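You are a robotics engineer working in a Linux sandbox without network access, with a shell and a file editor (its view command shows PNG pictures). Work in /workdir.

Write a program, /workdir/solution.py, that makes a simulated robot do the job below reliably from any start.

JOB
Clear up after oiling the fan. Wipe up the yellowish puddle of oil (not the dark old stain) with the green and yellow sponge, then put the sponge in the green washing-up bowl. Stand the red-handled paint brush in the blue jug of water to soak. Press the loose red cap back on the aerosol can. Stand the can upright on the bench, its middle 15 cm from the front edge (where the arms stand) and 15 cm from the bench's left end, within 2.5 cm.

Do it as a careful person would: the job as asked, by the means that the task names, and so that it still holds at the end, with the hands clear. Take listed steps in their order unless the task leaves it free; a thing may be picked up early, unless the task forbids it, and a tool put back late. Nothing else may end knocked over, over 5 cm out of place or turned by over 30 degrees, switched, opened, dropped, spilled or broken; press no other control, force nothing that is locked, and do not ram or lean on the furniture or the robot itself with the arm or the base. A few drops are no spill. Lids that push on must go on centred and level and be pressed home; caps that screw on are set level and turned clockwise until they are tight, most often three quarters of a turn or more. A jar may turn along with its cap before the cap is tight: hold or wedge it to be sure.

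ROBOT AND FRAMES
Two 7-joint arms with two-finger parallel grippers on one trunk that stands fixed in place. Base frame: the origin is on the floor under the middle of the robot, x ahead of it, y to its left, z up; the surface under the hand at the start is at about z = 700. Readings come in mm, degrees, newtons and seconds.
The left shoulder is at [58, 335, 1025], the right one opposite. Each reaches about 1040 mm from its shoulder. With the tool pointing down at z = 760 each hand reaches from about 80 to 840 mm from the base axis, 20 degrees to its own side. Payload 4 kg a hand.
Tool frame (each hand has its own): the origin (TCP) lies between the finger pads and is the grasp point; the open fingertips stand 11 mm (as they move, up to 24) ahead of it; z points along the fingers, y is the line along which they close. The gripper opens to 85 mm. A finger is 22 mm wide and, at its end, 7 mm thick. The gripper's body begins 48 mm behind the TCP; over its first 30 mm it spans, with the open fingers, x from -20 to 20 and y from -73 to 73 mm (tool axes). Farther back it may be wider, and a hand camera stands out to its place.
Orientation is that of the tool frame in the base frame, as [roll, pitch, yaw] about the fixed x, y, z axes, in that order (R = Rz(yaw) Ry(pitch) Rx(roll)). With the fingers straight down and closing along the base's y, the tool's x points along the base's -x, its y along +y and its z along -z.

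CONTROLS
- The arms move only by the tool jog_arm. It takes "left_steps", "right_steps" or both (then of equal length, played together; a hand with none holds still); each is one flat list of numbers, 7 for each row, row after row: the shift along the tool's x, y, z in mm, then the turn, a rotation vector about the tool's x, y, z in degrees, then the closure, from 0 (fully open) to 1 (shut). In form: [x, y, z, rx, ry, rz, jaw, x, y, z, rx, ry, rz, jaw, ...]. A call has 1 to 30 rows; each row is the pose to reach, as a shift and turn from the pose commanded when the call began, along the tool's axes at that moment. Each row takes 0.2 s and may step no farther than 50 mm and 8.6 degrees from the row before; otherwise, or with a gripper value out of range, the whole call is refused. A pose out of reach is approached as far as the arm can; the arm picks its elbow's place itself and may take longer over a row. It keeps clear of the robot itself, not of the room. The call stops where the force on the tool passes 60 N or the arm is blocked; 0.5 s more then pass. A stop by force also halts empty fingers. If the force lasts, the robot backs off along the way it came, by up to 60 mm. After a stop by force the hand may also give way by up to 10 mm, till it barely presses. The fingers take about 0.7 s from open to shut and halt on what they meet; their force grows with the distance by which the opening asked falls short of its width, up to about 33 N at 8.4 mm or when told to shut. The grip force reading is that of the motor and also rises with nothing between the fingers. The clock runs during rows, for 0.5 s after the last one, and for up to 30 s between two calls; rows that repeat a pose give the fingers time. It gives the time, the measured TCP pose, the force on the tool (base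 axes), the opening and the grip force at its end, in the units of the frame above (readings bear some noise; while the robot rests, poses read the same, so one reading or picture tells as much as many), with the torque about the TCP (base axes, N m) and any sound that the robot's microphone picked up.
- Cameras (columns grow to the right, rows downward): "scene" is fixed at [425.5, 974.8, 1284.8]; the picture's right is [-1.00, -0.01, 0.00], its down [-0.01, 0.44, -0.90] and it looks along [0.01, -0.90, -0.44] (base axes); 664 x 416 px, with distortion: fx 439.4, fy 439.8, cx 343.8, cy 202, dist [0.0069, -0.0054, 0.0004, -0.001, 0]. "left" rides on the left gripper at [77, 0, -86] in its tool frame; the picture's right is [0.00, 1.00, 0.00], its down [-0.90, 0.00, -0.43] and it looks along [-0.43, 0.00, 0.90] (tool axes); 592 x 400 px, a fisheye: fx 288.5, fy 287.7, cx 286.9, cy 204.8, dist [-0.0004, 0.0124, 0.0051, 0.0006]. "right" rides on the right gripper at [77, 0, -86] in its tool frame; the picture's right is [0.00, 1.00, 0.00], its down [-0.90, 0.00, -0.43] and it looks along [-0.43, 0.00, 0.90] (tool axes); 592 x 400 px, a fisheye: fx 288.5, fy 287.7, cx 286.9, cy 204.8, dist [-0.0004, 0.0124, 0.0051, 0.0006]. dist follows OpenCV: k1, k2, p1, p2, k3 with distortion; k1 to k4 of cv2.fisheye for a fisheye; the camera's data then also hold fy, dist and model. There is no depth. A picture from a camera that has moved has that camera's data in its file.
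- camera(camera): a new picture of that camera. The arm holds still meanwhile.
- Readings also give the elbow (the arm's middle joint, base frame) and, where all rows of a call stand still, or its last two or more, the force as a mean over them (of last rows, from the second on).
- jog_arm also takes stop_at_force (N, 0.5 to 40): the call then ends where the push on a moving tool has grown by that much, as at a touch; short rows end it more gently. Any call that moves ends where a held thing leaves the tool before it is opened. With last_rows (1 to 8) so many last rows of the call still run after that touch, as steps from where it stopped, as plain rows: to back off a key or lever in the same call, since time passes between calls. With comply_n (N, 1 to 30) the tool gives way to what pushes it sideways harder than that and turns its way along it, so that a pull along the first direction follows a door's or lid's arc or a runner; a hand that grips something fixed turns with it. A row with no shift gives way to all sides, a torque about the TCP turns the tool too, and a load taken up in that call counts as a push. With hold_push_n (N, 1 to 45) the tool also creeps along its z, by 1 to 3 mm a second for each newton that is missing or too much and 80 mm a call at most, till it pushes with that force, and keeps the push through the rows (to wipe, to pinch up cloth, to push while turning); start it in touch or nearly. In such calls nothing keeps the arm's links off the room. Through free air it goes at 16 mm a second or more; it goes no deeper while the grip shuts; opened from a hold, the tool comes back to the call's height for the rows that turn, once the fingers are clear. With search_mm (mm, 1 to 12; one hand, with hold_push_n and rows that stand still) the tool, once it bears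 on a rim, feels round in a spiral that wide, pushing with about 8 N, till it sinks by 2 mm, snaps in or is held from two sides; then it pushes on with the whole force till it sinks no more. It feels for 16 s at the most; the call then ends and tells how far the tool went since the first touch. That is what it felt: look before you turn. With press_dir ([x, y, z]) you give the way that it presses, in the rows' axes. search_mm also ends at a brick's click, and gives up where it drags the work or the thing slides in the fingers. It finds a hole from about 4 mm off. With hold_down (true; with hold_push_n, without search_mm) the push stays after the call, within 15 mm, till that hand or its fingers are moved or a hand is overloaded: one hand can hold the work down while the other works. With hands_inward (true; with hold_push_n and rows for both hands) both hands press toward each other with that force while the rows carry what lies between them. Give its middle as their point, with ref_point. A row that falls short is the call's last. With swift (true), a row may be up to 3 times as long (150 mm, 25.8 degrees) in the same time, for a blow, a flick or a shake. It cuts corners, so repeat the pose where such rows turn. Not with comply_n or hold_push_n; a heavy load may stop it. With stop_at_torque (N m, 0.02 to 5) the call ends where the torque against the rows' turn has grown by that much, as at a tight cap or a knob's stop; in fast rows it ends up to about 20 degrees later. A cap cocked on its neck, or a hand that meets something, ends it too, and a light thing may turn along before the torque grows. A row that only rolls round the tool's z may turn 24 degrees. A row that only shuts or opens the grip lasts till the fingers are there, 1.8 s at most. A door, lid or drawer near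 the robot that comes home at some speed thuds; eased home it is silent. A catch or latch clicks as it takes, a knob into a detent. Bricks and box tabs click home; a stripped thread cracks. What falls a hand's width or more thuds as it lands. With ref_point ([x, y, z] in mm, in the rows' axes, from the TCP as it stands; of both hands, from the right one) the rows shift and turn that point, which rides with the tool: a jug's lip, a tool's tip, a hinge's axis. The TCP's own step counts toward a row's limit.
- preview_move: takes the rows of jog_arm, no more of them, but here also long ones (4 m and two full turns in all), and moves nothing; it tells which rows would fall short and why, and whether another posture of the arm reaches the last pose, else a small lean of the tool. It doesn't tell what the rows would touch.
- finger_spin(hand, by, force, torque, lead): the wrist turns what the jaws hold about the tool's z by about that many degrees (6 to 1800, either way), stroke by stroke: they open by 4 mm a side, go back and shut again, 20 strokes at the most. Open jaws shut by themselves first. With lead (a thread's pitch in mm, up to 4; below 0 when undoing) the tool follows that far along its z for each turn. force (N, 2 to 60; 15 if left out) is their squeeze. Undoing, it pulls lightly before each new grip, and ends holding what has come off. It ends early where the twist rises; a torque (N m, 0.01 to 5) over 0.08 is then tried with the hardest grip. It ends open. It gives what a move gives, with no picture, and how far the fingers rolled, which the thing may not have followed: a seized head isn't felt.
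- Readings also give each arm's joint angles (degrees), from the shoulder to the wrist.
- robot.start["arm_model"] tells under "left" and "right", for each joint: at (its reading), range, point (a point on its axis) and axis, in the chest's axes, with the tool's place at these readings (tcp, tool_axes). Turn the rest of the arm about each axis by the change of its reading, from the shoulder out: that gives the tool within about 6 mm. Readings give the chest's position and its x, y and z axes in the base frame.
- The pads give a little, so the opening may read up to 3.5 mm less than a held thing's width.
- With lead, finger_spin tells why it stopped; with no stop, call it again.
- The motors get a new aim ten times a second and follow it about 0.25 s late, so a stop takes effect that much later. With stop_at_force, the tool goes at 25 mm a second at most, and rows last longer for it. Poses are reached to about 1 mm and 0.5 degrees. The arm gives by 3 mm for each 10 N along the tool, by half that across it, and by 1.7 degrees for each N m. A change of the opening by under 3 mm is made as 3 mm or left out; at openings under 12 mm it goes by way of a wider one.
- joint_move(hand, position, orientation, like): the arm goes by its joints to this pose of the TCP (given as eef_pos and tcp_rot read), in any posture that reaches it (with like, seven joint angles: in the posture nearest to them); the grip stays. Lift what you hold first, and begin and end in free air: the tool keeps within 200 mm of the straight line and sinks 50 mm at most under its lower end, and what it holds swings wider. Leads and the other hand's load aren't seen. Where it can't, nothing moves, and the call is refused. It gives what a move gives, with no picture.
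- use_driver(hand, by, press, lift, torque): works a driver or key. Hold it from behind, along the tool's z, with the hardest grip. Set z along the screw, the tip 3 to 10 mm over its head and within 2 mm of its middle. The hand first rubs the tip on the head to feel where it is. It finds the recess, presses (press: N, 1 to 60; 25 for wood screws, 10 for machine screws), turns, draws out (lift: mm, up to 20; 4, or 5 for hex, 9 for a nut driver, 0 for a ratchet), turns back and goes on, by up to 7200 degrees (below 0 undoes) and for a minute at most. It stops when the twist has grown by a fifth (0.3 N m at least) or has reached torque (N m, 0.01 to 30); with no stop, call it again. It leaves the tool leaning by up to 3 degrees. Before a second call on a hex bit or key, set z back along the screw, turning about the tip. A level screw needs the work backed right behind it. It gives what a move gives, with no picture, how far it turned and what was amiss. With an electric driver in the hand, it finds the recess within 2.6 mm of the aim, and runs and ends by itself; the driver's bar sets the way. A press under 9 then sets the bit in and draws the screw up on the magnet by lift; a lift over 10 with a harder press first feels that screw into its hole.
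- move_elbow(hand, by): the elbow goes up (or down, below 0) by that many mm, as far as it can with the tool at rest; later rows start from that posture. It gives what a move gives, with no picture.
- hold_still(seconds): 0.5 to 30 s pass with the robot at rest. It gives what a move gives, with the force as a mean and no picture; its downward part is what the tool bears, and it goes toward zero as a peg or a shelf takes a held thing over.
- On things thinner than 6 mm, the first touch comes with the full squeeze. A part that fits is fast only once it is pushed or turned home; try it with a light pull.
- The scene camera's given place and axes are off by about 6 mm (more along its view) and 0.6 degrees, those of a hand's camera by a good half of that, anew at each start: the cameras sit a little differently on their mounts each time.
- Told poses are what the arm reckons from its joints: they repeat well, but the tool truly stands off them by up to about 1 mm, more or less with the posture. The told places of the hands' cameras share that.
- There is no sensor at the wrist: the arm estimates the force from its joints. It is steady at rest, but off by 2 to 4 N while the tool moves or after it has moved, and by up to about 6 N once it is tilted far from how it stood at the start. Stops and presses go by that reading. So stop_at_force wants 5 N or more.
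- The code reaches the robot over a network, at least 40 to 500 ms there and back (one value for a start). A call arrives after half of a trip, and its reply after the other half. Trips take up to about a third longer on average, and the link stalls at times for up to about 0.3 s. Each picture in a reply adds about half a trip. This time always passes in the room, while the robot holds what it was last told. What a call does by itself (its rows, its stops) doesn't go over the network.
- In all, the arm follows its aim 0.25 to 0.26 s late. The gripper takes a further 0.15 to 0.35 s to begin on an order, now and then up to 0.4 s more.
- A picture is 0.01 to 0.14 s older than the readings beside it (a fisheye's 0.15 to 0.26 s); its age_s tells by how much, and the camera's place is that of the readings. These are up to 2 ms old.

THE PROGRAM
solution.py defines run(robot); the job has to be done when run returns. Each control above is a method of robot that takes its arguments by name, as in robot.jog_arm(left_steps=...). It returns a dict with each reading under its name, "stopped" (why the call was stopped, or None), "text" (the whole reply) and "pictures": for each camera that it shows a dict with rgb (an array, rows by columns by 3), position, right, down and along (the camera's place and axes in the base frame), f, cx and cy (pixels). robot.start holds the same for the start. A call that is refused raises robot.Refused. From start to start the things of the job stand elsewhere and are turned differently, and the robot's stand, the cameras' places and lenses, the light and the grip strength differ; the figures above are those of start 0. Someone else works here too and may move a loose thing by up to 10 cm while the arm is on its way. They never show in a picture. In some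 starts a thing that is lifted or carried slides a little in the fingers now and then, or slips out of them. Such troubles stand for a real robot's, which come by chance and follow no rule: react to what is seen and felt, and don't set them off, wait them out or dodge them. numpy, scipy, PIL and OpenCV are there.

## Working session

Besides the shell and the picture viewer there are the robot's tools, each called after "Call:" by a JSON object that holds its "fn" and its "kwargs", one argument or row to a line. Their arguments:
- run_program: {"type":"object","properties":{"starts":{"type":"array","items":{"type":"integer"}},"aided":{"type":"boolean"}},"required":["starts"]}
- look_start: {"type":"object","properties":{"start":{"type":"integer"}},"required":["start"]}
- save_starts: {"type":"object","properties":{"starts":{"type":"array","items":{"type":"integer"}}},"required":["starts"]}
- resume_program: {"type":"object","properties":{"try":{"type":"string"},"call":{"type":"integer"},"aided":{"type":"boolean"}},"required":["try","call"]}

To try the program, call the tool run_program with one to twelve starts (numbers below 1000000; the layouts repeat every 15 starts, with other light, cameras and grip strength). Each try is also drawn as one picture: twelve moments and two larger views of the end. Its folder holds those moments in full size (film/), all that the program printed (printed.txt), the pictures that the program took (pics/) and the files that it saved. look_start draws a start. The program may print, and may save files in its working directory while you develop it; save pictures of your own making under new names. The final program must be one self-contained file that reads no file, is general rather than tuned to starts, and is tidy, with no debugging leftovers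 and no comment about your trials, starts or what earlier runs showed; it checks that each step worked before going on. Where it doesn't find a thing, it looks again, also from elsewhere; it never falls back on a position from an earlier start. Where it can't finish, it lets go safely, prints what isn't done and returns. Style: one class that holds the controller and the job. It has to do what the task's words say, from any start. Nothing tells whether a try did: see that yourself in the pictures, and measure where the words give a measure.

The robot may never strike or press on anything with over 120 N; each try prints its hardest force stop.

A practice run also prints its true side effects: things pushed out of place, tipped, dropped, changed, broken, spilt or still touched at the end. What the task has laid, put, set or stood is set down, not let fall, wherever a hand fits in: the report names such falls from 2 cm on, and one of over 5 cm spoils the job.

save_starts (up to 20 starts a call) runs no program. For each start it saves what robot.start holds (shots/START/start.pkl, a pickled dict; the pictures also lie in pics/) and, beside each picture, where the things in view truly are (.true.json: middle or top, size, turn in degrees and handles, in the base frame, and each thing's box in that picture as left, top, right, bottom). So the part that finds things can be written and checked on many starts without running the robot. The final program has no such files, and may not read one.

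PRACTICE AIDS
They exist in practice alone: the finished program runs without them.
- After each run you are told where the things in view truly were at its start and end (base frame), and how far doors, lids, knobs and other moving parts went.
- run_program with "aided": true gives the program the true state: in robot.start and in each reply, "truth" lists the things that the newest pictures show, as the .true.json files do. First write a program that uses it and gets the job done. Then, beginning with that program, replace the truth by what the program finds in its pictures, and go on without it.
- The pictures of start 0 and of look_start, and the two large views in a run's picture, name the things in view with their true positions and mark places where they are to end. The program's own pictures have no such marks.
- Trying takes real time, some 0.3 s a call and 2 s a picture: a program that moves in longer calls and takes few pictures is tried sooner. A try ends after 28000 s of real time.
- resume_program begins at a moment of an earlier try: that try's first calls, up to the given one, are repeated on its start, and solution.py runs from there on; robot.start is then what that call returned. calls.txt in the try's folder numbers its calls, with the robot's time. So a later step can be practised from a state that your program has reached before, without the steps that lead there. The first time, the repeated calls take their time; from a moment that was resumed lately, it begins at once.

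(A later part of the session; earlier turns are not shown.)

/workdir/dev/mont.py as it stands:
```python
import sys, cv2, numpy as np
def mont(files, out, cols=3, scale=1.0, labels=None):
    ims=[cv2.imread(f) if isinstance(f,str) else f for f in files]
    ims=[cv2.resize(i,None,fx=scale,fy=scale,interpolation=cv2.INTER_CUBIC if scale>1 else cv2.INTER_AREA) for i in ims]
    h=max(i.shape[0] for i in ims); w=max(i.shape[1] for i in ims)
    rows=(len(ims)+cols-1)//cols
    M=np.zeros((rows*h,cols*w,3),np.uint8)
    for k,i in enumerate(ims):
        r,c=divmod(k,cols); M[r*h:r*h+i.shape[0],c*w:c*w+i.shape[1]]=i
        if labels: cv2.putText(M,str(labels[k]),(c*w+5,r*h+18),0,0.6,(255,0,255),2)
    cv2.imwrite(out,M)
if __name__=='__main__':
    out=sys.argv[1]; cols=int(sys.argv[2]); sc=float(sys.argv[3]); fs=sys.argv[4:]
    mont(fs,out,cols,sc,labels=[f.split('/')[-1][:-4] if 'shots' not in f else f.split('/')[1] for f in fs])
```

```bash
cd /workdir && cat dev/x1.py; cat dev/test_find.py; cat dev/tab.py; python3 dev/tab.py 2>/dev/null | head -40; cat runs/004_start0/printed.txt | head -60
```

```text
    # ------------------------------------------------------------------ job

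    def survey(self):
        views = []
        tours = {"left": [(330, 300, 1170, 135), (420, 150, 1000, 70), (680, 150, 1180, 0)],
                 "right": [(400, -330, 1170, 120), (520, -200, 1000, 60), (700, -170, 1150, 0)]}
        for hand in HANDS:
            own = [self.look(hand)]
            for x, y, z, heading in tours[hand]:
                view = self.hover_camera(hand, x, y, z, (15, 0, 30), (heading,))
                if view: own.append(view)
            views += self.calibrate(hand, own)
            print('mount', hand, self.mount[hand].round(2), len(own))
            if hand == 'left': self.park(hand)
        for name in ("bowl", "jug", "can", "cap", "brush", "sponge"):
            self.things[name] = self.spot(name, views)
            self.report(name)
        self.puddle = self.spot_puddle(views)
        print('puddle', self.puddle.mean(0), len(self.puddle) * 4)

    def report(self, name, f=None):
        f = self.things[name] if f is None else f
        print('  ', name, f[:3, 3].round(1), round(self.yaw_of(f), 1), 'q', round(float(self.last_score), 2))

    def grips(self, hand, name, alongs, twists, pitches, rolls, width, opening, gap, price):
        """Plans to take a thing from the bench: hover, grip."""
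        plans, points = [], self.hand_points(hand, opening)
        tips = np.vstack([self.gripper_blocks(w)[[0, 3], :4].reshape(-1, 3) for w in (width, opening)])
        for along, twist, pitch, roll in itertools.product(alongs, twists, pitches, rolls):
            tool = (self.things[name] @ self.shift(along) @ self.turn("z", twist) @ self.turn("x", roll)
                    @ self.turn("y", -pitch) @ self.turn("x", 180) @ self.shift(z=10 - self.tip_ahead(width)))
            tool[2, 3] += BENCH_Z + gap - self.carry(tool, tips)[:, 2].min()
            cost = price(along, twist, pitch, roll)
            if np.isfinite(cost + self.strain(hand, tool)):
                hover = tool @ self.shift(z=-85)
                swept = np.vstack([self.carry(tool @ self.shift(z=-back), points) for back in (0, 28, 56, 85)])
                room = self.room(swept, skip=(name,))
                if room > 3:
                    plans.append((cost + max(25 - room, 0) / 2, [hover, tool]))
        return plans

    def pick(self, hand, name, opening, squeeze, plan):
        self.set_fingers(hand, opening)
        poses = self.go_to_best(hand, plan())
        if not poses: raise RuntimeError('no grip for ' + name)
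        view = self.look(hand)
        old = self.things[name]
        new = self.frame(*self.fit(name, [view], self.frame, [*old[:2, 3], self.yaw_of(old)], [5, 5, 4]))
        if name == 'cap': new[:3, :3] = old[:3, :3]
        self.last_score = self.likeness(view, name, new); self.report(name, new)
        hover, grip = [self.pose_of(new @ np.linalg.inv(old) @ self.tool_frame(p), p[3]) for p in poses]
        print('grip', grip.round(1))
        self.move(hand, hover)
        self.move(hand, grip + (hover - grip) * 0.5)
        self.move(hand, grip, 25, stop_at_force=12)
        self.set_fingers(hand, squeeze)
        hold = np.linalg.inv(self.tool(hand)) @ new
        self.load[hand] = (name, hold); del self.things[name]
        self.look(hand)
        self.move(hand, self.raised(hand, hover, hover[2]))
        self.look(hand)

    def run(self):
        self.survey()
        hand = 'right'
        self.take_turn(hand)
        price = lambda a, t, p, r: abs(a) / 10 + abs((t + 90) % 180 - 90) / 4 + abs(p - 10) / 8 + abs(r) / 2
        self.pick(hand, 'sponge', 80, 50, lambda: self.grips(hand, 'sponge', (0,), (0, 180), (0, 10, 20, 30, 40), (0, -7, 7), 55, 80, 10, price))
        hold = self.load[hand][1]; c = self.puddle.mean(0)
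        points = self.hand_points(hand, 55)
        plans = []
        for yaw in range(0, 360, 15):
            fr = [self.frame(*c, yaw, BENCH_Z + z) @ self.shift(0, y) @ np.linalg.inv(hold) for y, z in ((0, 25), (0, 0), (25, 0), (-25, 0))]
            room = self.room(np.vstack([self.carry(f, points) for f in fr]))
            if room > 5: plans.append((max(35 - room, 0), fr))
        up, down, a, b = self.go_to_best(hand, plans)
        def check():
            self.move(hand, up + [0, 0, 30, 0, 0, 0])
            self.move(hand, self.raised(hand, up, 910)); p = self.pose(hand); p[:2] -= 90 * self.way(p[3]); self.move(hand, p); self.look(hand)
            self.move(hand, self.raised(hand, up, 910)); self.move(hand, up)
        self.move(hand, down - [0, 0, 6, 0, 0, 0], 12, stop_at_force=6)
        self.jog(hand, [self.pose(hand)] * 10, hold_push_n=8)
        check()
        for k in range(2):
            self.move(hand, down - [0, 0, 6, 0, 0, 0], 12, stop_at_force=6)
            p = self.pose(hand)
            self.jog(hand, [p + (a - down) * np.sin(t) for t in np.linspace(0, 4 * np.pi, 31)[1:]], hold_push_n=8)
            check()
        self.move(hand, down, 12, stop_at_force=6)
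        self.set_fingers(hand, 80); self.things['sponge'] = self.tool(hand) @ hold; self.load[hand] = None
        self.move(hand, up + [0, 0, 60, 0, 0, 0]); self.look(hand)
        # brush
        price = lambda a, t, p, r: abs(p + 15) / 8
        self.pick(hand, 'brush', 60, 0, lambda: self.grips(hand, 'brush', (-75,), (180,), (-15, -8, 0), (0,), 26, 60, 2, price))
        hold = self.load[hand][1]; jug = self.things['jug']; points = self.hand_points(hand, 50); plans = []
        for yaw in range(0, 360, 15):
            fr = [self.frame(*jug[:2, 3], yaw, BENCH_Z + z) @ self.turn('y', 72) @ self.shift(-110, 0, -8) @ np.linalg.inv(hold) for z in (190, 8)]
            fr.append(fr[1] @ self.shift(z=-60))
            room = self.room(self.carry(fr[1], points), skip=('jug',))
            spout = abs((yaw - self.yaw_of(jug) + 180) % 360 - 180)
            if room > 20: plans.append((6 * (spout < 40), fr))
        up, down, out = self.go_to_best(hand, plans)
        self.look(hand); self.look('left'); self.robot.camera(camera='scene')
        self.move(hand, down + [0, 0, 40, 0, 0, 0], 60)
        self.move(hand, down, 15, stop_at_force=8)
        self.look(hand)
        self.set_fingers(hand, 55); self.things['brush'] = self.tool(hand) @ hold; self.load[hand] = None
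        self.move(hand, out, 50); self.look(hand)
        self.move(hand, self.raised(hand, out, 1050)); self.look(hand)
        # cap
        hand = 'left'; self.take_turn(hand)
        can = self.things['can']
        for h in (0, 0, 170):
            view = self.hover_camera(hand, *can[:2, 3], BENCH_Z + CAN_HEIGHT + 150, (0,), (h,))
            can = self.nozzle_from_above(view, can); self.report('can', can)
        self.things['can'] = can
        self.pick(hand, 'cap', 85, 60, lambda: self.grips(hand, 'cap', (0,), range(0, 360, 15), (0,), (0,), 66, 85, 14, lambda *a: 0))
        hold = self.load[hand][1]; print(hold.round(2))
        plans = [(0, [self.frame(*can[:2, 3], yaw, BENCH_Z + z) @ np.linalg.inv(hold) for z in (195, 120)]) for yaw in range(0, 360, 15)]
        up, down = self.go_to_best(hand, plans)
        self.look(hand); self.move(hand, up); print('down', down.round(1))
        self.move(hand, down + [0, 0, 25, 0, 0, 0], 25, stop_at_force=6)
        self.move(hand, down, 8, stop_at_force=6)
        self.look(hand)
        for f in (10, 20, 30, 40):
            self.jog(hand, [self.pose(hand)] * 6, hold_push_n=f)
        self.look(hand)
        self.set_fingers(hand, 85); self.load[hand] = None; self.look(hand)
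        self.move(hand, up); self.look(hand)
        self.move(hand, down)
        self.move(hand, down - [0, 0, 50, 0, 0, 0], 8, stop_at_force=8)
        self.move(hand, self.pose(hand) + [0, 0, 5, 0, 0, 0])
        self.set_fingers(hand, 58); self.look(hand)
        self.move(hand, self.pose(hand) + [0, 0, 12, 0, 0, 0]); self.state = self.robot.hold_still(seconds=1); print(self.state['left_ft_force'])
        p = self.pose(hand); p[:2] = 370, 300
        self.move(hand, p, 60); self.look(hand)
        self.move(hand, p - [0, 0, 16, 0, 0, 0], 8, stop_at_force=7)
        self.set_fingers(hand, 85); self.move(hand, self.raised(hand, p, 950)); self.look(hand)
import sys,pickle,json,time; sys.path.insert(0,'dev')
from types import SimpleNamespace
exec(open('dev/p0_head.py').read()+open('dev/p1_vision.py').read())
NAMES={'sponge':'sponge','bowl':'washing up bowl','brush':'paint brush','jug':'measuring jug','can':'penetrating oil can','cap':'lid'}
for s in map(int,sys.argv[1:]):
    d=pickle.load(open(f'shots/{s}/start.pkl','rb'))
    T={t['name']:t for k in ('left','right','scene') for t in json.load(open(f'shots/{s}/pics/000_{k}.true.json'))['things']}
    top=np.array(T['clear left end of the bench']['top']); T['lid']={'centre':top+[65,-150,0]}
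    b=BenchClearer(SimpleNamespace(start=d)); V=[]
    for h in HANDS:
        F=np.eye(4); F[:3,:3]=Rotation.from_euler('xyz',d[h+'_tcp_rot'],degrees=True).as_matrix(); F[:3,3]=d[h+'_eef_pos']
        V.append(b.make_view(h,d['pictures'][h],F,85))
    o=[]; t=time.time()
    for n,m in NAMES.items():
        f=b.spot(n,V)
        if f is None: o.append(f'{n}: NONE {b.last_score:.2f}'); continue
        e=f[:2,3]-T[m]['centre'][:2]; dy=(b.yaw_of(f)-T[m].get('yaw',0)+180)%360-180
        x=''
        if n=='can':
            sc=b.dbg.copy(); p=np.unravel_index(sc.argmax(),sc.shape); sc[max(p[0]-15,0):p[0]+15,p[1]-15:p[1]+15]=0; x=f'/{sc.max():.2f}'
        o.append(f'{n}: {e[0]:.0f},{e[1]:.0f}'+(f' {dy:.0f}d' if n in('bowl','brush','jug') else '')+f' q{b.last_score:.2f}'+x)
    p=b.spot_puddle(V)
    print(s,' | '.join(o),'pud',None if p is None else ((p.mean(0)-top[:2]).round(),len(p)*4),f'{time.time()-t:.1f}s')
import json,pickle,sys
for s in range(15):
    T={}
    for c in ('scene','left','right'):
        for t in json.load(open(f'shots/{s}/pics/000_{c}.true.json'))['things']: T[t['name']]=t
    d=pickle.load(open(f'shots/{s}/start.pkl','rb'))
    print(s,'L',d['left_eef_pos'],d['left_tcp_rot'],'R',d['right_eef_pos'],d['right_tcp_rot'],'chest',d['chest position'], 'scene', d['pictures']['scene']['position'], d['pictures']['left']['f'],d['pictures']['right']['f'])
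    for n,t in T.items():
        print('    ',n[:12],t.get('centre',t.get('top')),t.get('yaw'),t.get('size'),t.get('foot_top_z',t.get('top_z')))
0 L [407.6, 212.8, 1160.5] [-180.0, 0.0, 180.0] R [407.5, -212.9, 1138.7] [180.0, 0.0, -180.0] chest [-0.0, 0.0, 1024.7] scene [ 425.5  974.8 1284.8] 288.5 288.5
     sponge [726.0, -188.0, 716.0] None None 732.0
     washing up b [666.0, 276.0, 775.0] -5.0 [360.0, 320.0, 150.0] [700.0, 850.0]
     paint brush [561.0, -172.0, 708.0] 76.0 [220.0, 51.0, 17.0] [700.0, 717.0]
     measuring ju [313.0, -190.0, 772.0] 163.0 [173.0, 120.0, 145.0] [700.0, 845.0]
     penetrating  [441.0, -35.0, 781.0] -79.0 [66.0, 66.0, 162.0] [700.0, 861.0]
     clear left e [475.0, 180.0, 700.0] -90.0 [480.0, 420.0] None
1 L [443.3, 123.5, 1136.5] [-180.0, 0.0, -180.0] R [435.0, -326.2, 1117.3] [180.0, 0.1, 179.9] chest [-0.1, -0.0, 1024.9] scene [ 711.8  945.8 1256.3] 288.5 288.5
     sponge [747.0, -282.0, 716.0] None None 732.0
     washing up b [871.0, 189.0, 775.0] 102.0 [360.0, 320.0, 150.0] [700.0, 850.0]
     paint brush [648.0, -246.0, 708.0] -140.0 [220.0, 51.0, 17.0] [700.0, 717.0]
     measuring ju [386.0, -356.0, 772.0] 25.0 [173.0, 120.0, 145.0] [700.0, 845.0]
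     penetrating  [489.0, -152.0, 781.0] 167.0 [66.0, 66.0, 162.0] [700.0, 861.0]
     clear left e [525.0, 80.0, 700.0] -90.0 [480.0, 420.0] None
2 L [438.5, 138.2, 1142.6] [180.0, 0.0, 180.0] R [410.6, -207.8, 1163.7] [179.9, 0.2, 179.9] chest [-0.0, -0.0, 1024.9] scene [1290.8 -574.6 1289.7] 288.5 288.5
     sponge [574.0, -256.0, 716.0] None None 732.0
     washing up b [753.0, 234.0, 775.0] -167.0 [360.0, 320.0, 150.0] [700.0, 850.0]
     paint brush [679.0, -153.0, 708.0] 173.0 [220.0, 51.0, 17.0] [700.0, 717.0]
     measuring ju [381.0, -378.0, 772.0] 161.0 [173.0, 120.0, 145.0] [700.0, 845.0]
     penetrating  [410.0, -80.0, 781.0] -19.0 [66.0, 66.0, 162.0] [700.0, 861.0]
     clear left e [475.0, 130.0, 700.0] -90.0 [480.0, 420.0] None
3 L [494.4, 225.2, 1063.3] [-180.0, 0.0, -180.0] R [428.6, -165.8, 1112.3] [-180.0, 0.0, 180.0] chest [0.2, 0.0, 1024.7] scene [ 117.8 -978.5 1355.9] 288.5 288.5
     sponge [859.0, -4.0, 716.0] None None 732.0
     washing up b [778.0, 207.0, 775.0] 1.0 [360.0, 320.0, 150.0] [700.0, 850.0]
     paint brush [691.0, -125.0, 708.0] 157.0 [220.0, 51.0, 17.0] [700.0, 717.0]
     measuring ju [360.0, -498.0, 772.0] 77.0 [173.0, 120.0, 145.0] [700.0, 845.0]
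     penetrating  [430.0, -38.0, 781.0] -165.0 [66.0, 66.0, 162.0] [700.0, 861.0]
     clear left e [475.0, 180.0, 700.0] -90.0 [480.0, 420.0] None
     lid [540.0, 30.0, 723.0] -90.0 [66.0, 66.0, 46.0] [700.0, 745.0]
4 L [419.8, 187.6, 1120.1] [179.9, 0.1, 180.0] R [431.8, -155.9, 1080.8] [179.9, -0.1, -179.9] chest [0.1, -0.1, 1024.8] scene [1065.3 -767.6 1206.4] 288.5 288.5
     sponge [638.0, -92.0, 716.0] None None 732.0
     washing up b [833.0, 305.0, 775.0] 9.0 [360.0, 320.0, 150.0] [700.0, 850.0]
     paint brush [660.0, -180.0, 708.0] 5.0 [220.0, 51.0, 17.0] [700.0, 717.0]
     measuring ju [522.0, -334.0, 772.0] -170.0 [173.0, 120.0, 145.0] [700.0, 845.0]
     penetrating  [405.0, -55.0, 781.0] 131.0 [66.0, 66.0, 162.0] [700.0, 861.0]
     clear left e [525.0, 180.0, 700.0] -90.0 [480.0, 420.0] None
     lid [590.0, 30.0, 723.0] -90.0 [66.0, 66.0, 46.0] [700.0, 745.0]
5 L [443.0, 121.3, 1091.6] [-180.0, 0.0, 179.9] R [434.7, -326.5, 1124.8] [180.0, 0.0, -180.0] chest [0.1, 0.0, 1024.7] scene [ 511.7  853.1 1324.2] 288.5 288.5
     sponge [612.0, -194.0, 716.0] None None 732.0
     washing up b [863.0, 53.0, 775.0] 94.0 [360.0, 320.0, 150.0] [700.0, 850.0]
#1 look right pic1
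#3 4s/5 r [426.5, -375.4, 1067.4, 120.0, -7.7, 12.9] F[0.0, -1.6, -1.2] o85.1 g0.1  
#4 look right pic2
#6 9s/11 r [493.9, -244.5, 899.8, 60.1, 7.5, 12.9] F[-1.5, -0.9, -0.2] o85.1 g0.0  
#7 10s/12 r [494.3, -244.8, 897.3, 59.8, 7.6, 13.1] F[-0.3, -1.6, -0.5] o85.1 g0.1  
#8 look right pic3
#10 12s/15 r [493.8, -244.8, 900.1, 59.8, 7.7, 13.1] F[0.7, -1.4, -1.3] o85.1 g0.0  
#11 16s/18 r [647.9, -170.3, 1046.2, 0.1, 14.8, 0.1] F[-0.3, 0.2, -0.8] o85.1 g0.1  
#12 look right pic4
mount right [ 1.35  5.2   1.44  0.08 -0.01 -0.64] 4
#14 23s/28 r [400.0, -430.1, 1100.4, -0.1, 0.2, -0.2] F[-0.7, -0.3, -0.7] o85.1 g0.1  
#15 look left pic5
#17 27s/34 l [363.9, 320.7, 1066.9, -129.8, -9.7, -11.3] F[-0.7, -0.9, -0.8] o85.1 g0.2  
#18 look left pic6
#20 32s/39 l [501.2, 7.5, 918.1, -70.2, 5.1, -14.1] F[-2.0, -1.7, -1.4] o85.1 g0.0  
#21 look left pic7
#23 37s/45 l [627.8, 60.9, 1076.8, -0.1, 15.1, -0.1] F[-0.2, -0.7, -2.0] o85.1 g0.0  
#24 look left pic8
mount left [-3.48 -0.7  -0.16  0.39 -0.04 -0.05] 4
   bowl [667.4 276.3 700. ] 175.4 q 0.96
   jug [ 321.1 -194.3  700. ] 161.7 q 0.76
   can [444. -36. 700.] 0.0 q 0.48
   cap [540.2  28.7 700. ] 7.3 q 0.9
   brush [ 560.6 -175.6  700. ] 76.0 q 0.9
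   sponge [ 726.6 -190.   700. ] 25.6 q 0.97
puddle [351.06521739  66.99456522] 2944
OFF 0
#26 55s/78 l [367.0, -37.1, 926.6, 0.3, 0.1, -0.1] F[-1.5, 0.5, -0.5] o85.1 g0.0  
#27 look left pic9
   can [441.  -34.5 700. ] 0.0 q 0.58
#29 57s/81 l [364.5, -34.2, 926.2, -0.1, -0.0, -0.1] F[-1.0, -0.4, -1.3] o85.1 g0.2  
#30 look left pic10
   can [441.2 -34.8 700. ] 0.0 q 0.52
#32 65s/90 l [507.6, 3.4, 925.8, -149.9, -0.1, 0.1] F[-1.3, 0.6, -2.2] o85.1 g0.0  
#33 look left pic11
   can [440.8 -35.  700. ] 0.0 q 0.57
#34 67s/94 l [507.5, 3.4, 925.8, -149.8, -0.1, 0.2] F[-1.3, 0.7, -2.2] o85.1 g0.1  
#36 70s/99 l [541.0, 28.9, 899.8, -98.1, -0.1, -0.2] F[-0.1, -0.1, -1.9] o85.1 g0.1  
#37 72s/101 l [539.6, 28.7, 816.8, -97.6, 0.0, 0.1] F[-1.2, -0.3, -1.8] o85.1 g0.1  
#38 look left pic12
   cap [539.9  30.9 700. ] 7.3 q 0.89
grip [539.9  30.9 731.7 -97.7  -0.    0. ]
#39 73s/103 l [540.7, 31.0, 816.6, -97.6, 0.1, -0.0] F[-1.1, -0.1, -0.1] o85.1 g0.1  
#40 74s/104 l [539.2, 30.7, 774.1, -97.6, 0.0, 0.1] F[-1.8, -0.9, -1.8] o85.1 g0.0  
#41 77s/107 l [539.9, 30.7, 731.5, -97.6, 0.1, 0.1] F[-0.9, -0.9, -1.0] o85.1 g0.1 {'stop_at_force': 12} 
#42 79s/111 l [539.8, 30.8, 731.9, -97.6, 0.1, -0.0] F[-1.0, -0.9, -0.6] o62.7 g7.5  
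#43 look left pic13
#44 81s/115 l [540.3, 31.0, 816.9, -97.6, 0.1, -0.0] F[-0.3, 0.9, -2.8] o62.7 g7.5  
#45 look left pic14
[[-2.60e-01 -9.70e-01  0.00e+00 -1.10e-01]
 [-9.70e-01  2.60e-01 -0.00e+00 -3.00e-02]
 [ 0.00e+00 -0.00e+00 -1.00e+00  3.19e+01]
 [ 0.00e+00  0.00e+00  0.00e+00  1.00e+00]]
#47 84s/121 l [540.7, 31.3, 930.0, -97.6, 0.1, -0.0] F[-1.3, -0.5, -2.1] o62.7 g6.6  
#48 86s/125 l [440.6, -34.9, 930.0, -104.7, 0.1, 0.1] F[-1.1, -1.5, -0.5] o62.7 g7.4  
#49 87s/127 l [440.6, -36.1, 926.9, -105.2, 0.0, -0.0] F[-1.6, -0.5, -1.1] o62.7 g7.2  
#50 look left pic15
#51 89s/131 l [440.5, -35.0, 926.9, -105.2, 0.0, -0.0] F[-1.7, -0.7, -1.1] o62.7 g7.5  
down [ 4.406e+02 -3.510e+01  8.519e+02 -1.049e+02  1.000e-01 -0.000e+00]
#52 92s/137 l [441.1, -34.5, 876.6, -104.9, -0.1, -0.2] F[0.1, -0.6, -1.0] o65.2 g17.7 {'stop_at_force': 6} 
```

View /workdir/start0/pics/000_scene.png

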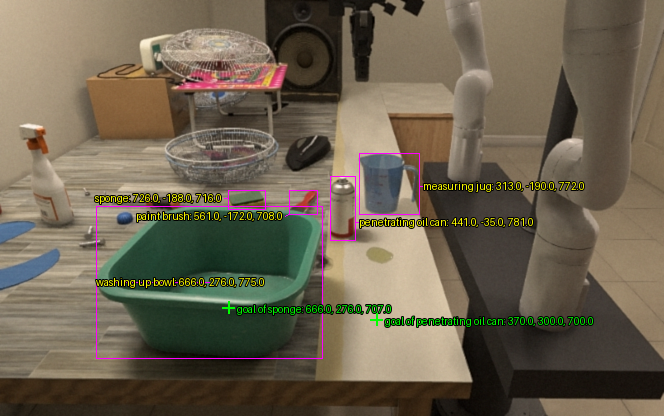

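```bash
cd /workdir && ls runs/004_start0 runs/004_start0/pics && python3 dev/mont.py /tmp/m.png 3 1 $(ls runs/004_start0/pics/*.png | sed -n 4,12p)
```

```text
runs/004_start0:
calls.txt
film
film.png
pics
printed.txt
solution.py
views.pkl

runs/004_start0/pics:
000_left.json
000_left.png
000_right.json
000_right.png
000_scene.json
000_scene.png
001_right.json
001_right.png
004_right.json
004_right.png
009_right.json
009_right.png
015_right.json
015_right.png
019_left.json
019_left.png
022_left.json
022_left.png
026_left.json
026_left.png
029_left.json
029_left.png
034_left.json
034_left.png
038_left.json
038_left.png
042_left.json
042_left.png
048_left.json
048_left.png
054_left.json
054_left.png
056_left.json
056_left.png
062_left.json
062_left.png
068_left.json
068_left.png
074_left.json
074_left.png
077_left.json
077_left.png
```

```bash
cd /workdir && python3 dev/mont.py /tmp/m.png 3 1 runs/004_start0/pics/0{19,22,26,29}_left.png runs/004_start1/pics/02*_left.png runs/004_start4/pics/02*_left.png; ls runs/004_start1/pics | head -30
```

```text
000_left.json
000_left.png
000_right.json
000_right.png
000_scene.json
000_scene.png
001_right.json
001_right.png
004_right.json
004_right.png
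009_right.json
009_right.png
014_right.json
014_right.png
018_left.json
018_left.png
021_left.json
021_left.png
025_left.json
025_left.png
028_left.json
028_left.png
032_left.json
032_left.png
035_left.json
035_left.png
039_left.json
039_left.png
045_left.json
045_left.png
```

View /tmp/m.png

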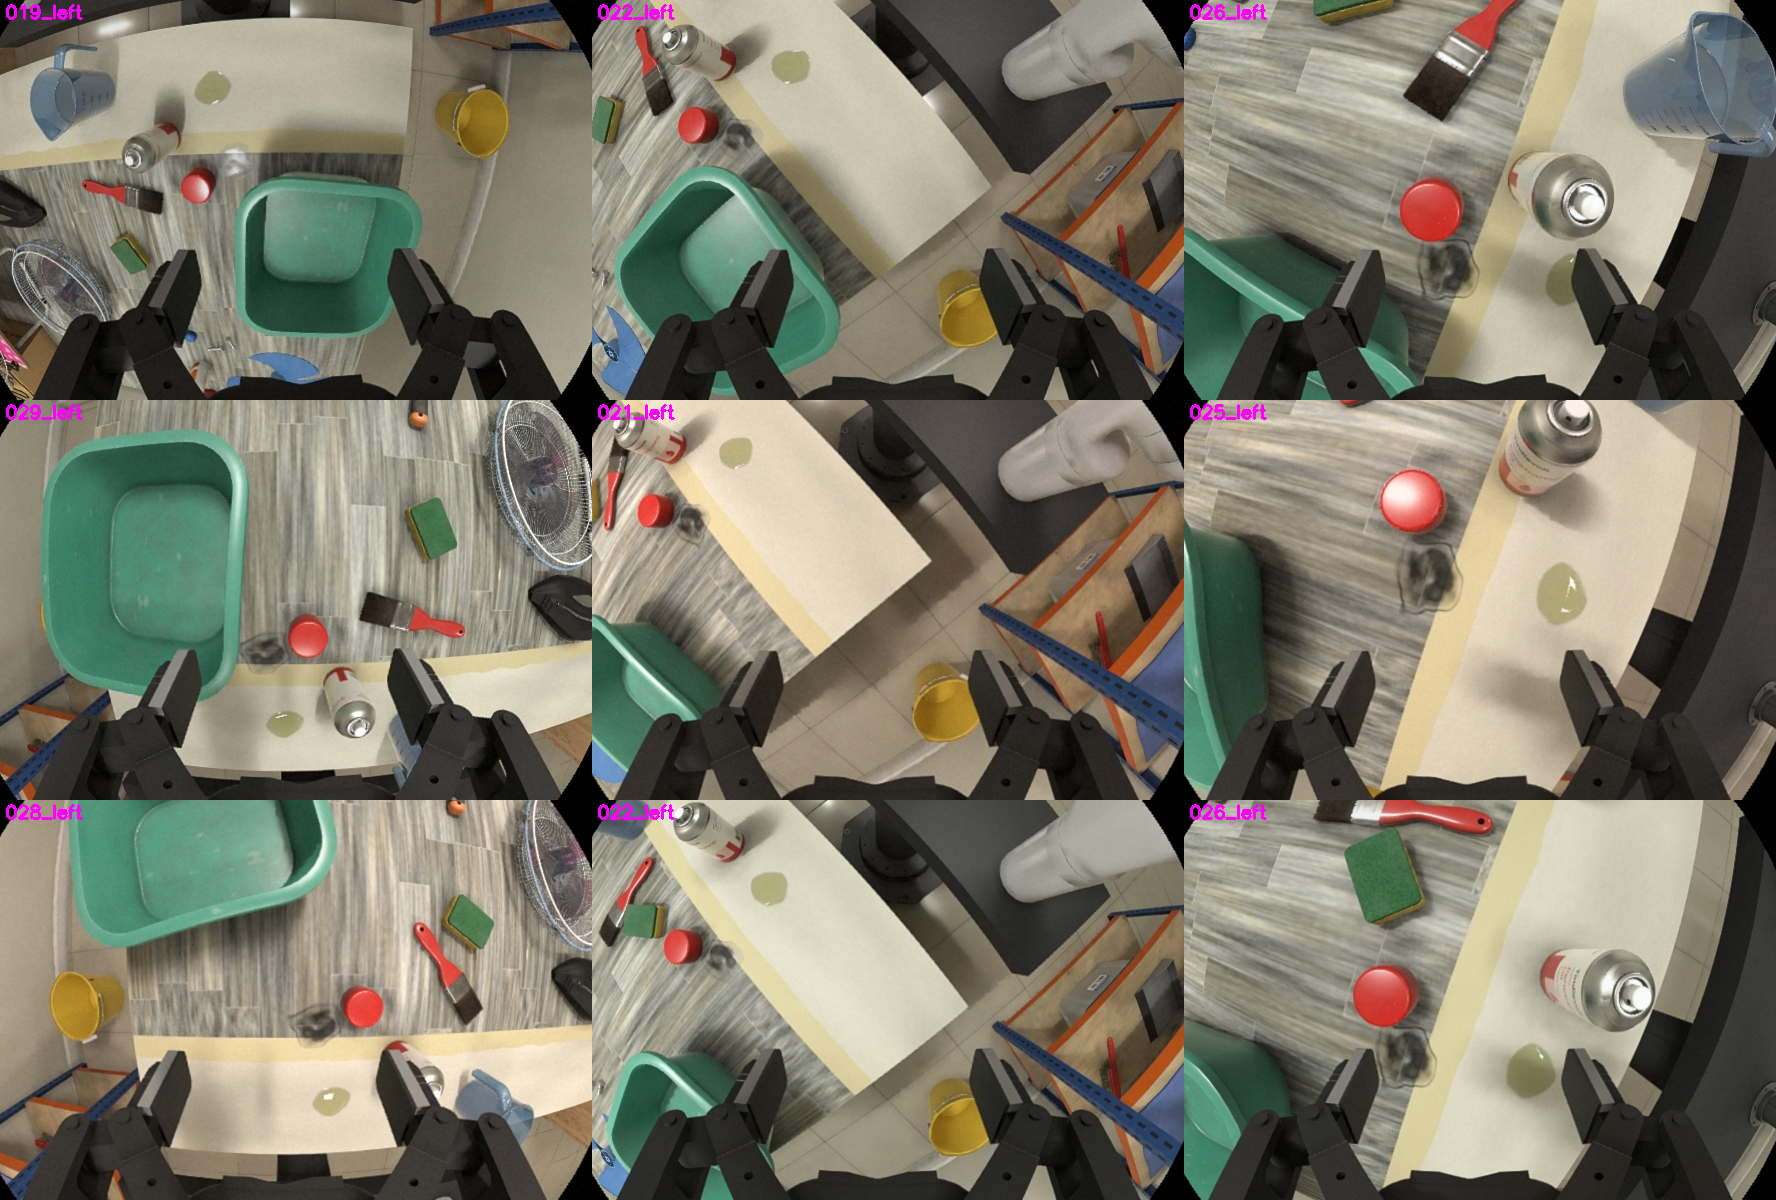

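```bash
cd /workdir && sed -n 61,90p runs/004_start0/printed.txt | cut -c1-210; echo; tail -n 32 runs/004_start1/printed.txt | cut -c1-200; echo; cut -c1-200 runs/005_start0/printed.txt | head -30
```

```text
#53 96s/143 l [441.0, -34.8, 862.6, -104.9, 0.3, -0.1] F[-1.5, 0.5, 0.6] o65.2 g17.6 {'stop_at_force': 6} {'stopped': "stopped in row 13 (left hand): the force on the tool changed by as much as was asked; the c
#54 look left pic16
#55 98s/148 l [441.2, -34.9, 862.3, -104.8, 0.4, -0.1] F[-2.2, 2.5, 10.1] o65.2 g18.3 {'hold_push_n': 10} 
#56 100s/152 l [440.9, -35.7, 847.3, -105.0, 0.6, -0.3] F[-2.5, 1.6, 7.2] o64.7 g17.3 {'hold_push_n': 20} 
#57 102s/156 l [441.4, -36.1, 845.9, -105.1, -0.3, -0.0] F[-4.1, 6.0, 29.7] o64.7 g17.3 {'hold_push_n': 30} 
#58 104s/162 l [440.8, -36.2, 844.1, -105.1, -0.8, 0.2] F[-6.8, 7.7, 38.9] o67.2 g21.7 {'hold_push_n': 40} 
#59 look left pic17
#60 108s/169 l [441.9, -36.1, 846.0, -105.2, -1.0, -0.0] F[-0.4, -0.2, -1.7] o85.1 g0.1  
#61 look left pic18
#62 110s/173 l [437.2, -34.1, 901.3, -104.3, 1.5, -0.3] F[-1.8, -0.3, -2.8] o85.1 g0.0  
Traceback (most recent call last):
  File "solution.py", line 733, in run
    Traced(Counting(robot)).run()
    ~~~~~~~~~~~~~~~~~~~~~~~~~~~^^
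  File "solution.py", line 682, in run
    self.move(hand, up); self.look(hand)
    ~~~~~~~~~^^^^^^^^^^
  File "solution.py", line 450, in move
    raise RuntimeError(f"the {hand} hand fell short of its aim")
RuntimeError: the left hand fell short of its aim

 [ 0.0e+00  0.0e+00  0.0e+00  1.0e+00]]
#47 73s/109 l [589.8, -67.7, 930.5, -93.7, -0.2, 0.0] F[0.6, 0.3, -1.1] o62.8 g7.6  
#48 75s/112 l [492.5, -149.9, 929.1, -90.0, 0.3, 0.3] F[0.2, 2.1, -0.5] o62.8 g7.0  
#49 76s/114 l [492.5, -148.5, 927.2, -90.0, 0.1, -0.3] F[1.2, 0.6, -1.0] o62.8 g6.2  
#50 look left pic15
#51 77s/116 l [492.0, -149.2, 926.7, -90.0, 0.2, 0.3] F[0.0, 1.0, -2.9] o62.8 g6.4  
down [ 4.924e+02 -1.490e+02  8.520e+02 -9.010e+01  2.000e-01 -0.000e+00]
#52 80s/122 l [493.3, -149.1, 877.7, -90.0, 0.1, -0.2] F[2.4, -0.5, 0.6] o65.1 g14.2 {'stop_at_force': 6} 
#53 83s/127 l [491.2, -149.2, 863.4, -90.0, 0.1, -0.3] F[0.3, 1.5, 2.5] o65.1 g14.7 {'stop_at_force': 6} {'stopped': "stopped in row 12 (left hand): the force on the tool changed by as much as was ask
#54 look left pic16
#55 85s/133 l [492.2, -149.6, 862.9, -90.1, 0.3, -0.2] F[-2.2, 2.7, 10.0] o65.1 g14.5 {'hold_push_n': 10} 
#56 87s/136 l [491.5, -151.0, 850.4, -90.2, 0.3, -0.3] F[-3.7, 0.0, 11.4] o64.9 g14.6 {'hold_push_n': 20} {'heard': 'snap'}
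#57 88s/140 l [492.3, -152.0, 846.1, -90.3, 0.1, -0.9] F[-7.3, 5.2, 30.3] o64.9 g19.4 {'hold_push_n': 30} 
#58 90s/144 l [492.7, -152.5, 846.1, -90.4, 0.1, -1.1] F[-9.1, 8.3, 39.4] o64.9 g19.7 {'hold_push_n': 40} 
#59 look left pic17
#60 93s/150 l [493.0, -152.2, 846.5, -90.4, -0.0, -1.1] F[-0.8, -1.1, -0.6] o85.1 g0.0  
#61 look left pic18
#62 95s/153 l [491.4, -147.5, 897.2, -89.5, 0.5, 1.0] F[0.0, -0.1, -0.5] o85.1 g0.1  
Traceback (most recent call last):
  File "solution.py", line 733, in run
    Traced(Counting(robot)).run()
    ~~~~~~~~~~~~~~~~~~~~~~~~~~~^^
  File "solution.py", line 682, in run
    self.move(hand, up); self.look(hand)
    ~~~~~~~~~^^^^^^^^^^
  File "solution.py", line 450, in move
    raise RuntimeError(f"the {hand} hand fell short of its aim")
RuntimeError: the left hand fell short of its aim

['chest position', 'chest axes', 'taken', 'truth', 'pictures', 'arm_model']
[0, 0, 0, 0, 0, 0, 0] {} 109.7 [441.6, -35.9, 845.7] [179.0, -0.3, -105.2] [-0.4, -0.3, -1.7] 85.1 []
[0, 0, -5, 0, 0, 0, 0] {} 110.7 [441.1, -35.5, 828.0] [-179.8, 0.0, -104.8] [0.5, -1.3, 3.4] 85.7 ['heard: snap']
[0, 0, -5, 0, 0, 0, 0] {} 111.8 [440.5, -34.8, 830.4] [-179.8, 0.1, -104.8] [-0.2, -0.9, -1.5] 85.1 []
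[0, 0, -20, 0, 0, 0, 0] {} 112.8 [440.9, -34.8, 851.1] [-179.8, 0.1, -104.8] [0.6, -1.5, -2.0] 85.1 []
[0, 0, 0, 0, 0, 0, 0] {} 114.2 [440.6, -34.9, 850.9] [-179.8, 0.1, -104.8] [0.6, -1.6, -2.1] 85.1 []
[0, 0, -40, 0, 0, 0, 0] {} 115.4 [440.2, -34.6, 890.6] [-179.8, 0.1, -104.8] [-1.1, 0.2, -2.1] 85.1 []
[0, 0, 0, 0, 0, 0, 1] {} 117.6 [440.8, -35.0, 890.9] [-179.9, 0.1, -104.8] [-1.0, 0.0, 0.8] 61.3 []
[0, 0, -4.100000000000023, 0, 0, 0, 1] {'stop_at_force': 6} 122.8 [441.0, -34.6, 893.4] [-179.8, 0.1, -104.8] [-1.0, -1.5, -4.3] 61.3 []
[0, 0, 0, 0, 0, 0, 1] {'hold_push_n': 15} 124.8 [441.8, -35.3, 891.2] [-179.9, 0.1, -104.8] [-3.2, 4.0, 15.3] 61.3 []
[0, 0, 0, 0, 0, 0, 1] {'hold_push_n': 25} 126.8 [441.8, -35.5, 891.2] [-179.9, 0.1, -104.8] [-4.9, 6.1, 25.2] 61.3 []
[0, 0, 0, 0, 0, 0, 1] {'hold_push_n': 35} 128.8 [441.9, -35.5, 891.1] [-179.8, -0.1, -104.9] [-6.7, 8.3, 34.5] 61.3 []
[0, 0, 0, 0, 0, 0, 1] {'hold_push_n': 45} 130.8 [442.3, -36.2, 891.1] [-179.9, -0.1, -105.0] [-8.3, 10.4, 45.9] 61.3 []
[0, 0, 0, 0, 0, 0, 1] {'hold_push_n': 45} 132.8 [442.3, -36.2, 891.0] [-179.8, -0.1, -105.0] [-8.7, 9.6, 44.5] 61.3 []
[0, 0, 0, 0, 0, 0, 1] {} 134.2 [442.3, -36.2, 891.0] [-179.8, -0.2, -105.0] [-8.5, 9.6, 44.2] 61.3 []
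[0, 0, -30, 0, 0, 0, 1] {} 135.4 [440.7, -35.0, 891.1] [-179.7, 0.0, -104.8] [-0.3, -0.6, -3.2] 61.3 []
[0, 0, 0, 0, 0, 0, 0] {} 137.6 [440.5, -34.7, 892.5] [-179.8, 0.1, -104.8] [-0.3, -0.7, -1.5] 85.1 []
[0, 0, 67.5, 0, 0, 0, 0] {'stop_at_force': 6} 145.1 [440.3, -35.5, 827.8] [-179.9, 0.1, -104.8] [-1.1, 0.3, -0.3] 85.7 ["stopped in row 30 (left hand): the force on the tool changed by as much as was 
[0, 0, -4, 0, 0, 0, 0] {} 146.2 [440.6, -35.5, 832.4] [-179.8, 0.0, -104.8] [-1.3, 0.5, -1.6] 85.1 []
[0, 0, 0, 0, 0, 0, 0.4] {} 148.4 [440.7, -35.4, 833.6] [-179.8, 0.0, -104.8] [-2.0, 0.5, 2.0] 76.7 []
[0, 0, -12, 0, 0, 0, 0.4] {} 149.8 [441.0, -34.9, 843.7] [-179.8, 0.1, -104.8] [-1.0, -0.8, -4.9] 75.6 []
[-1.1, -0.6, -5.0]
[0, 0, 16.0, 0, 0, 0, 0.4] {'stop_at_force': 7} 155.0 [440.9, -34.7, 834.1] [-179.9, 0.1, -104.8] [-0.4, -0.1, -3.2] 75.6 ["stopped in row 9 (left hand): the force on the tool changed by as much as wa
[0, 0, 0, 0, 0, 0, 0] {} 157.0 [441.0, -34.7, 834.2] [-179.9, 0.1, -104.8] [-0.5, 0.5, -0.6] 85.1 []
[0, 0, -60, 0, 0, 0, 0] {} 158.2 [440.1, -34.6, 894.4] [-179.9, 0.0, -104.8] [0.1, -0.9, -2.7] 85.1 []
```

```bash
cd /workdir && ls runs/003_start0/pics/*.png | xargs -n1 basename | tr '\n' ' '; ls runs/004_start1/pics/*.png | xargs -n1 basename | tr '\n' ' '; python3 dev/mont.py /tmp/m.png 4 0.8 $(ls runs/003_start0/pics/*.png | sed -n 12,27p)
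```

```text
000_left.png 000_right.png 000_scene.png 001_left.png 004_left.png 015_right.png 019_right.png 024_right.png 029_right.png 034_right.png 040_right.png 043_right.png 056_right.png 066_right.png 077_right.png 085_right.png 092_right.png 098_right.png 100_right.png 105_right.png 106_left.png 107_scene.png 110_right.png 114_right.png 116_right.png 000_left.png 000_right.png 000_scene.png 001_right.png 004_right.png 009_right.png 014_right.png 018_left.png 021_left.png 025_left.png 028_left.png 032_left.png 035_left.png 039_left.png 045_left.png 051_left.png 053_left.png 059_left.png 064_left.png 070_left.png 072_left.png 
```

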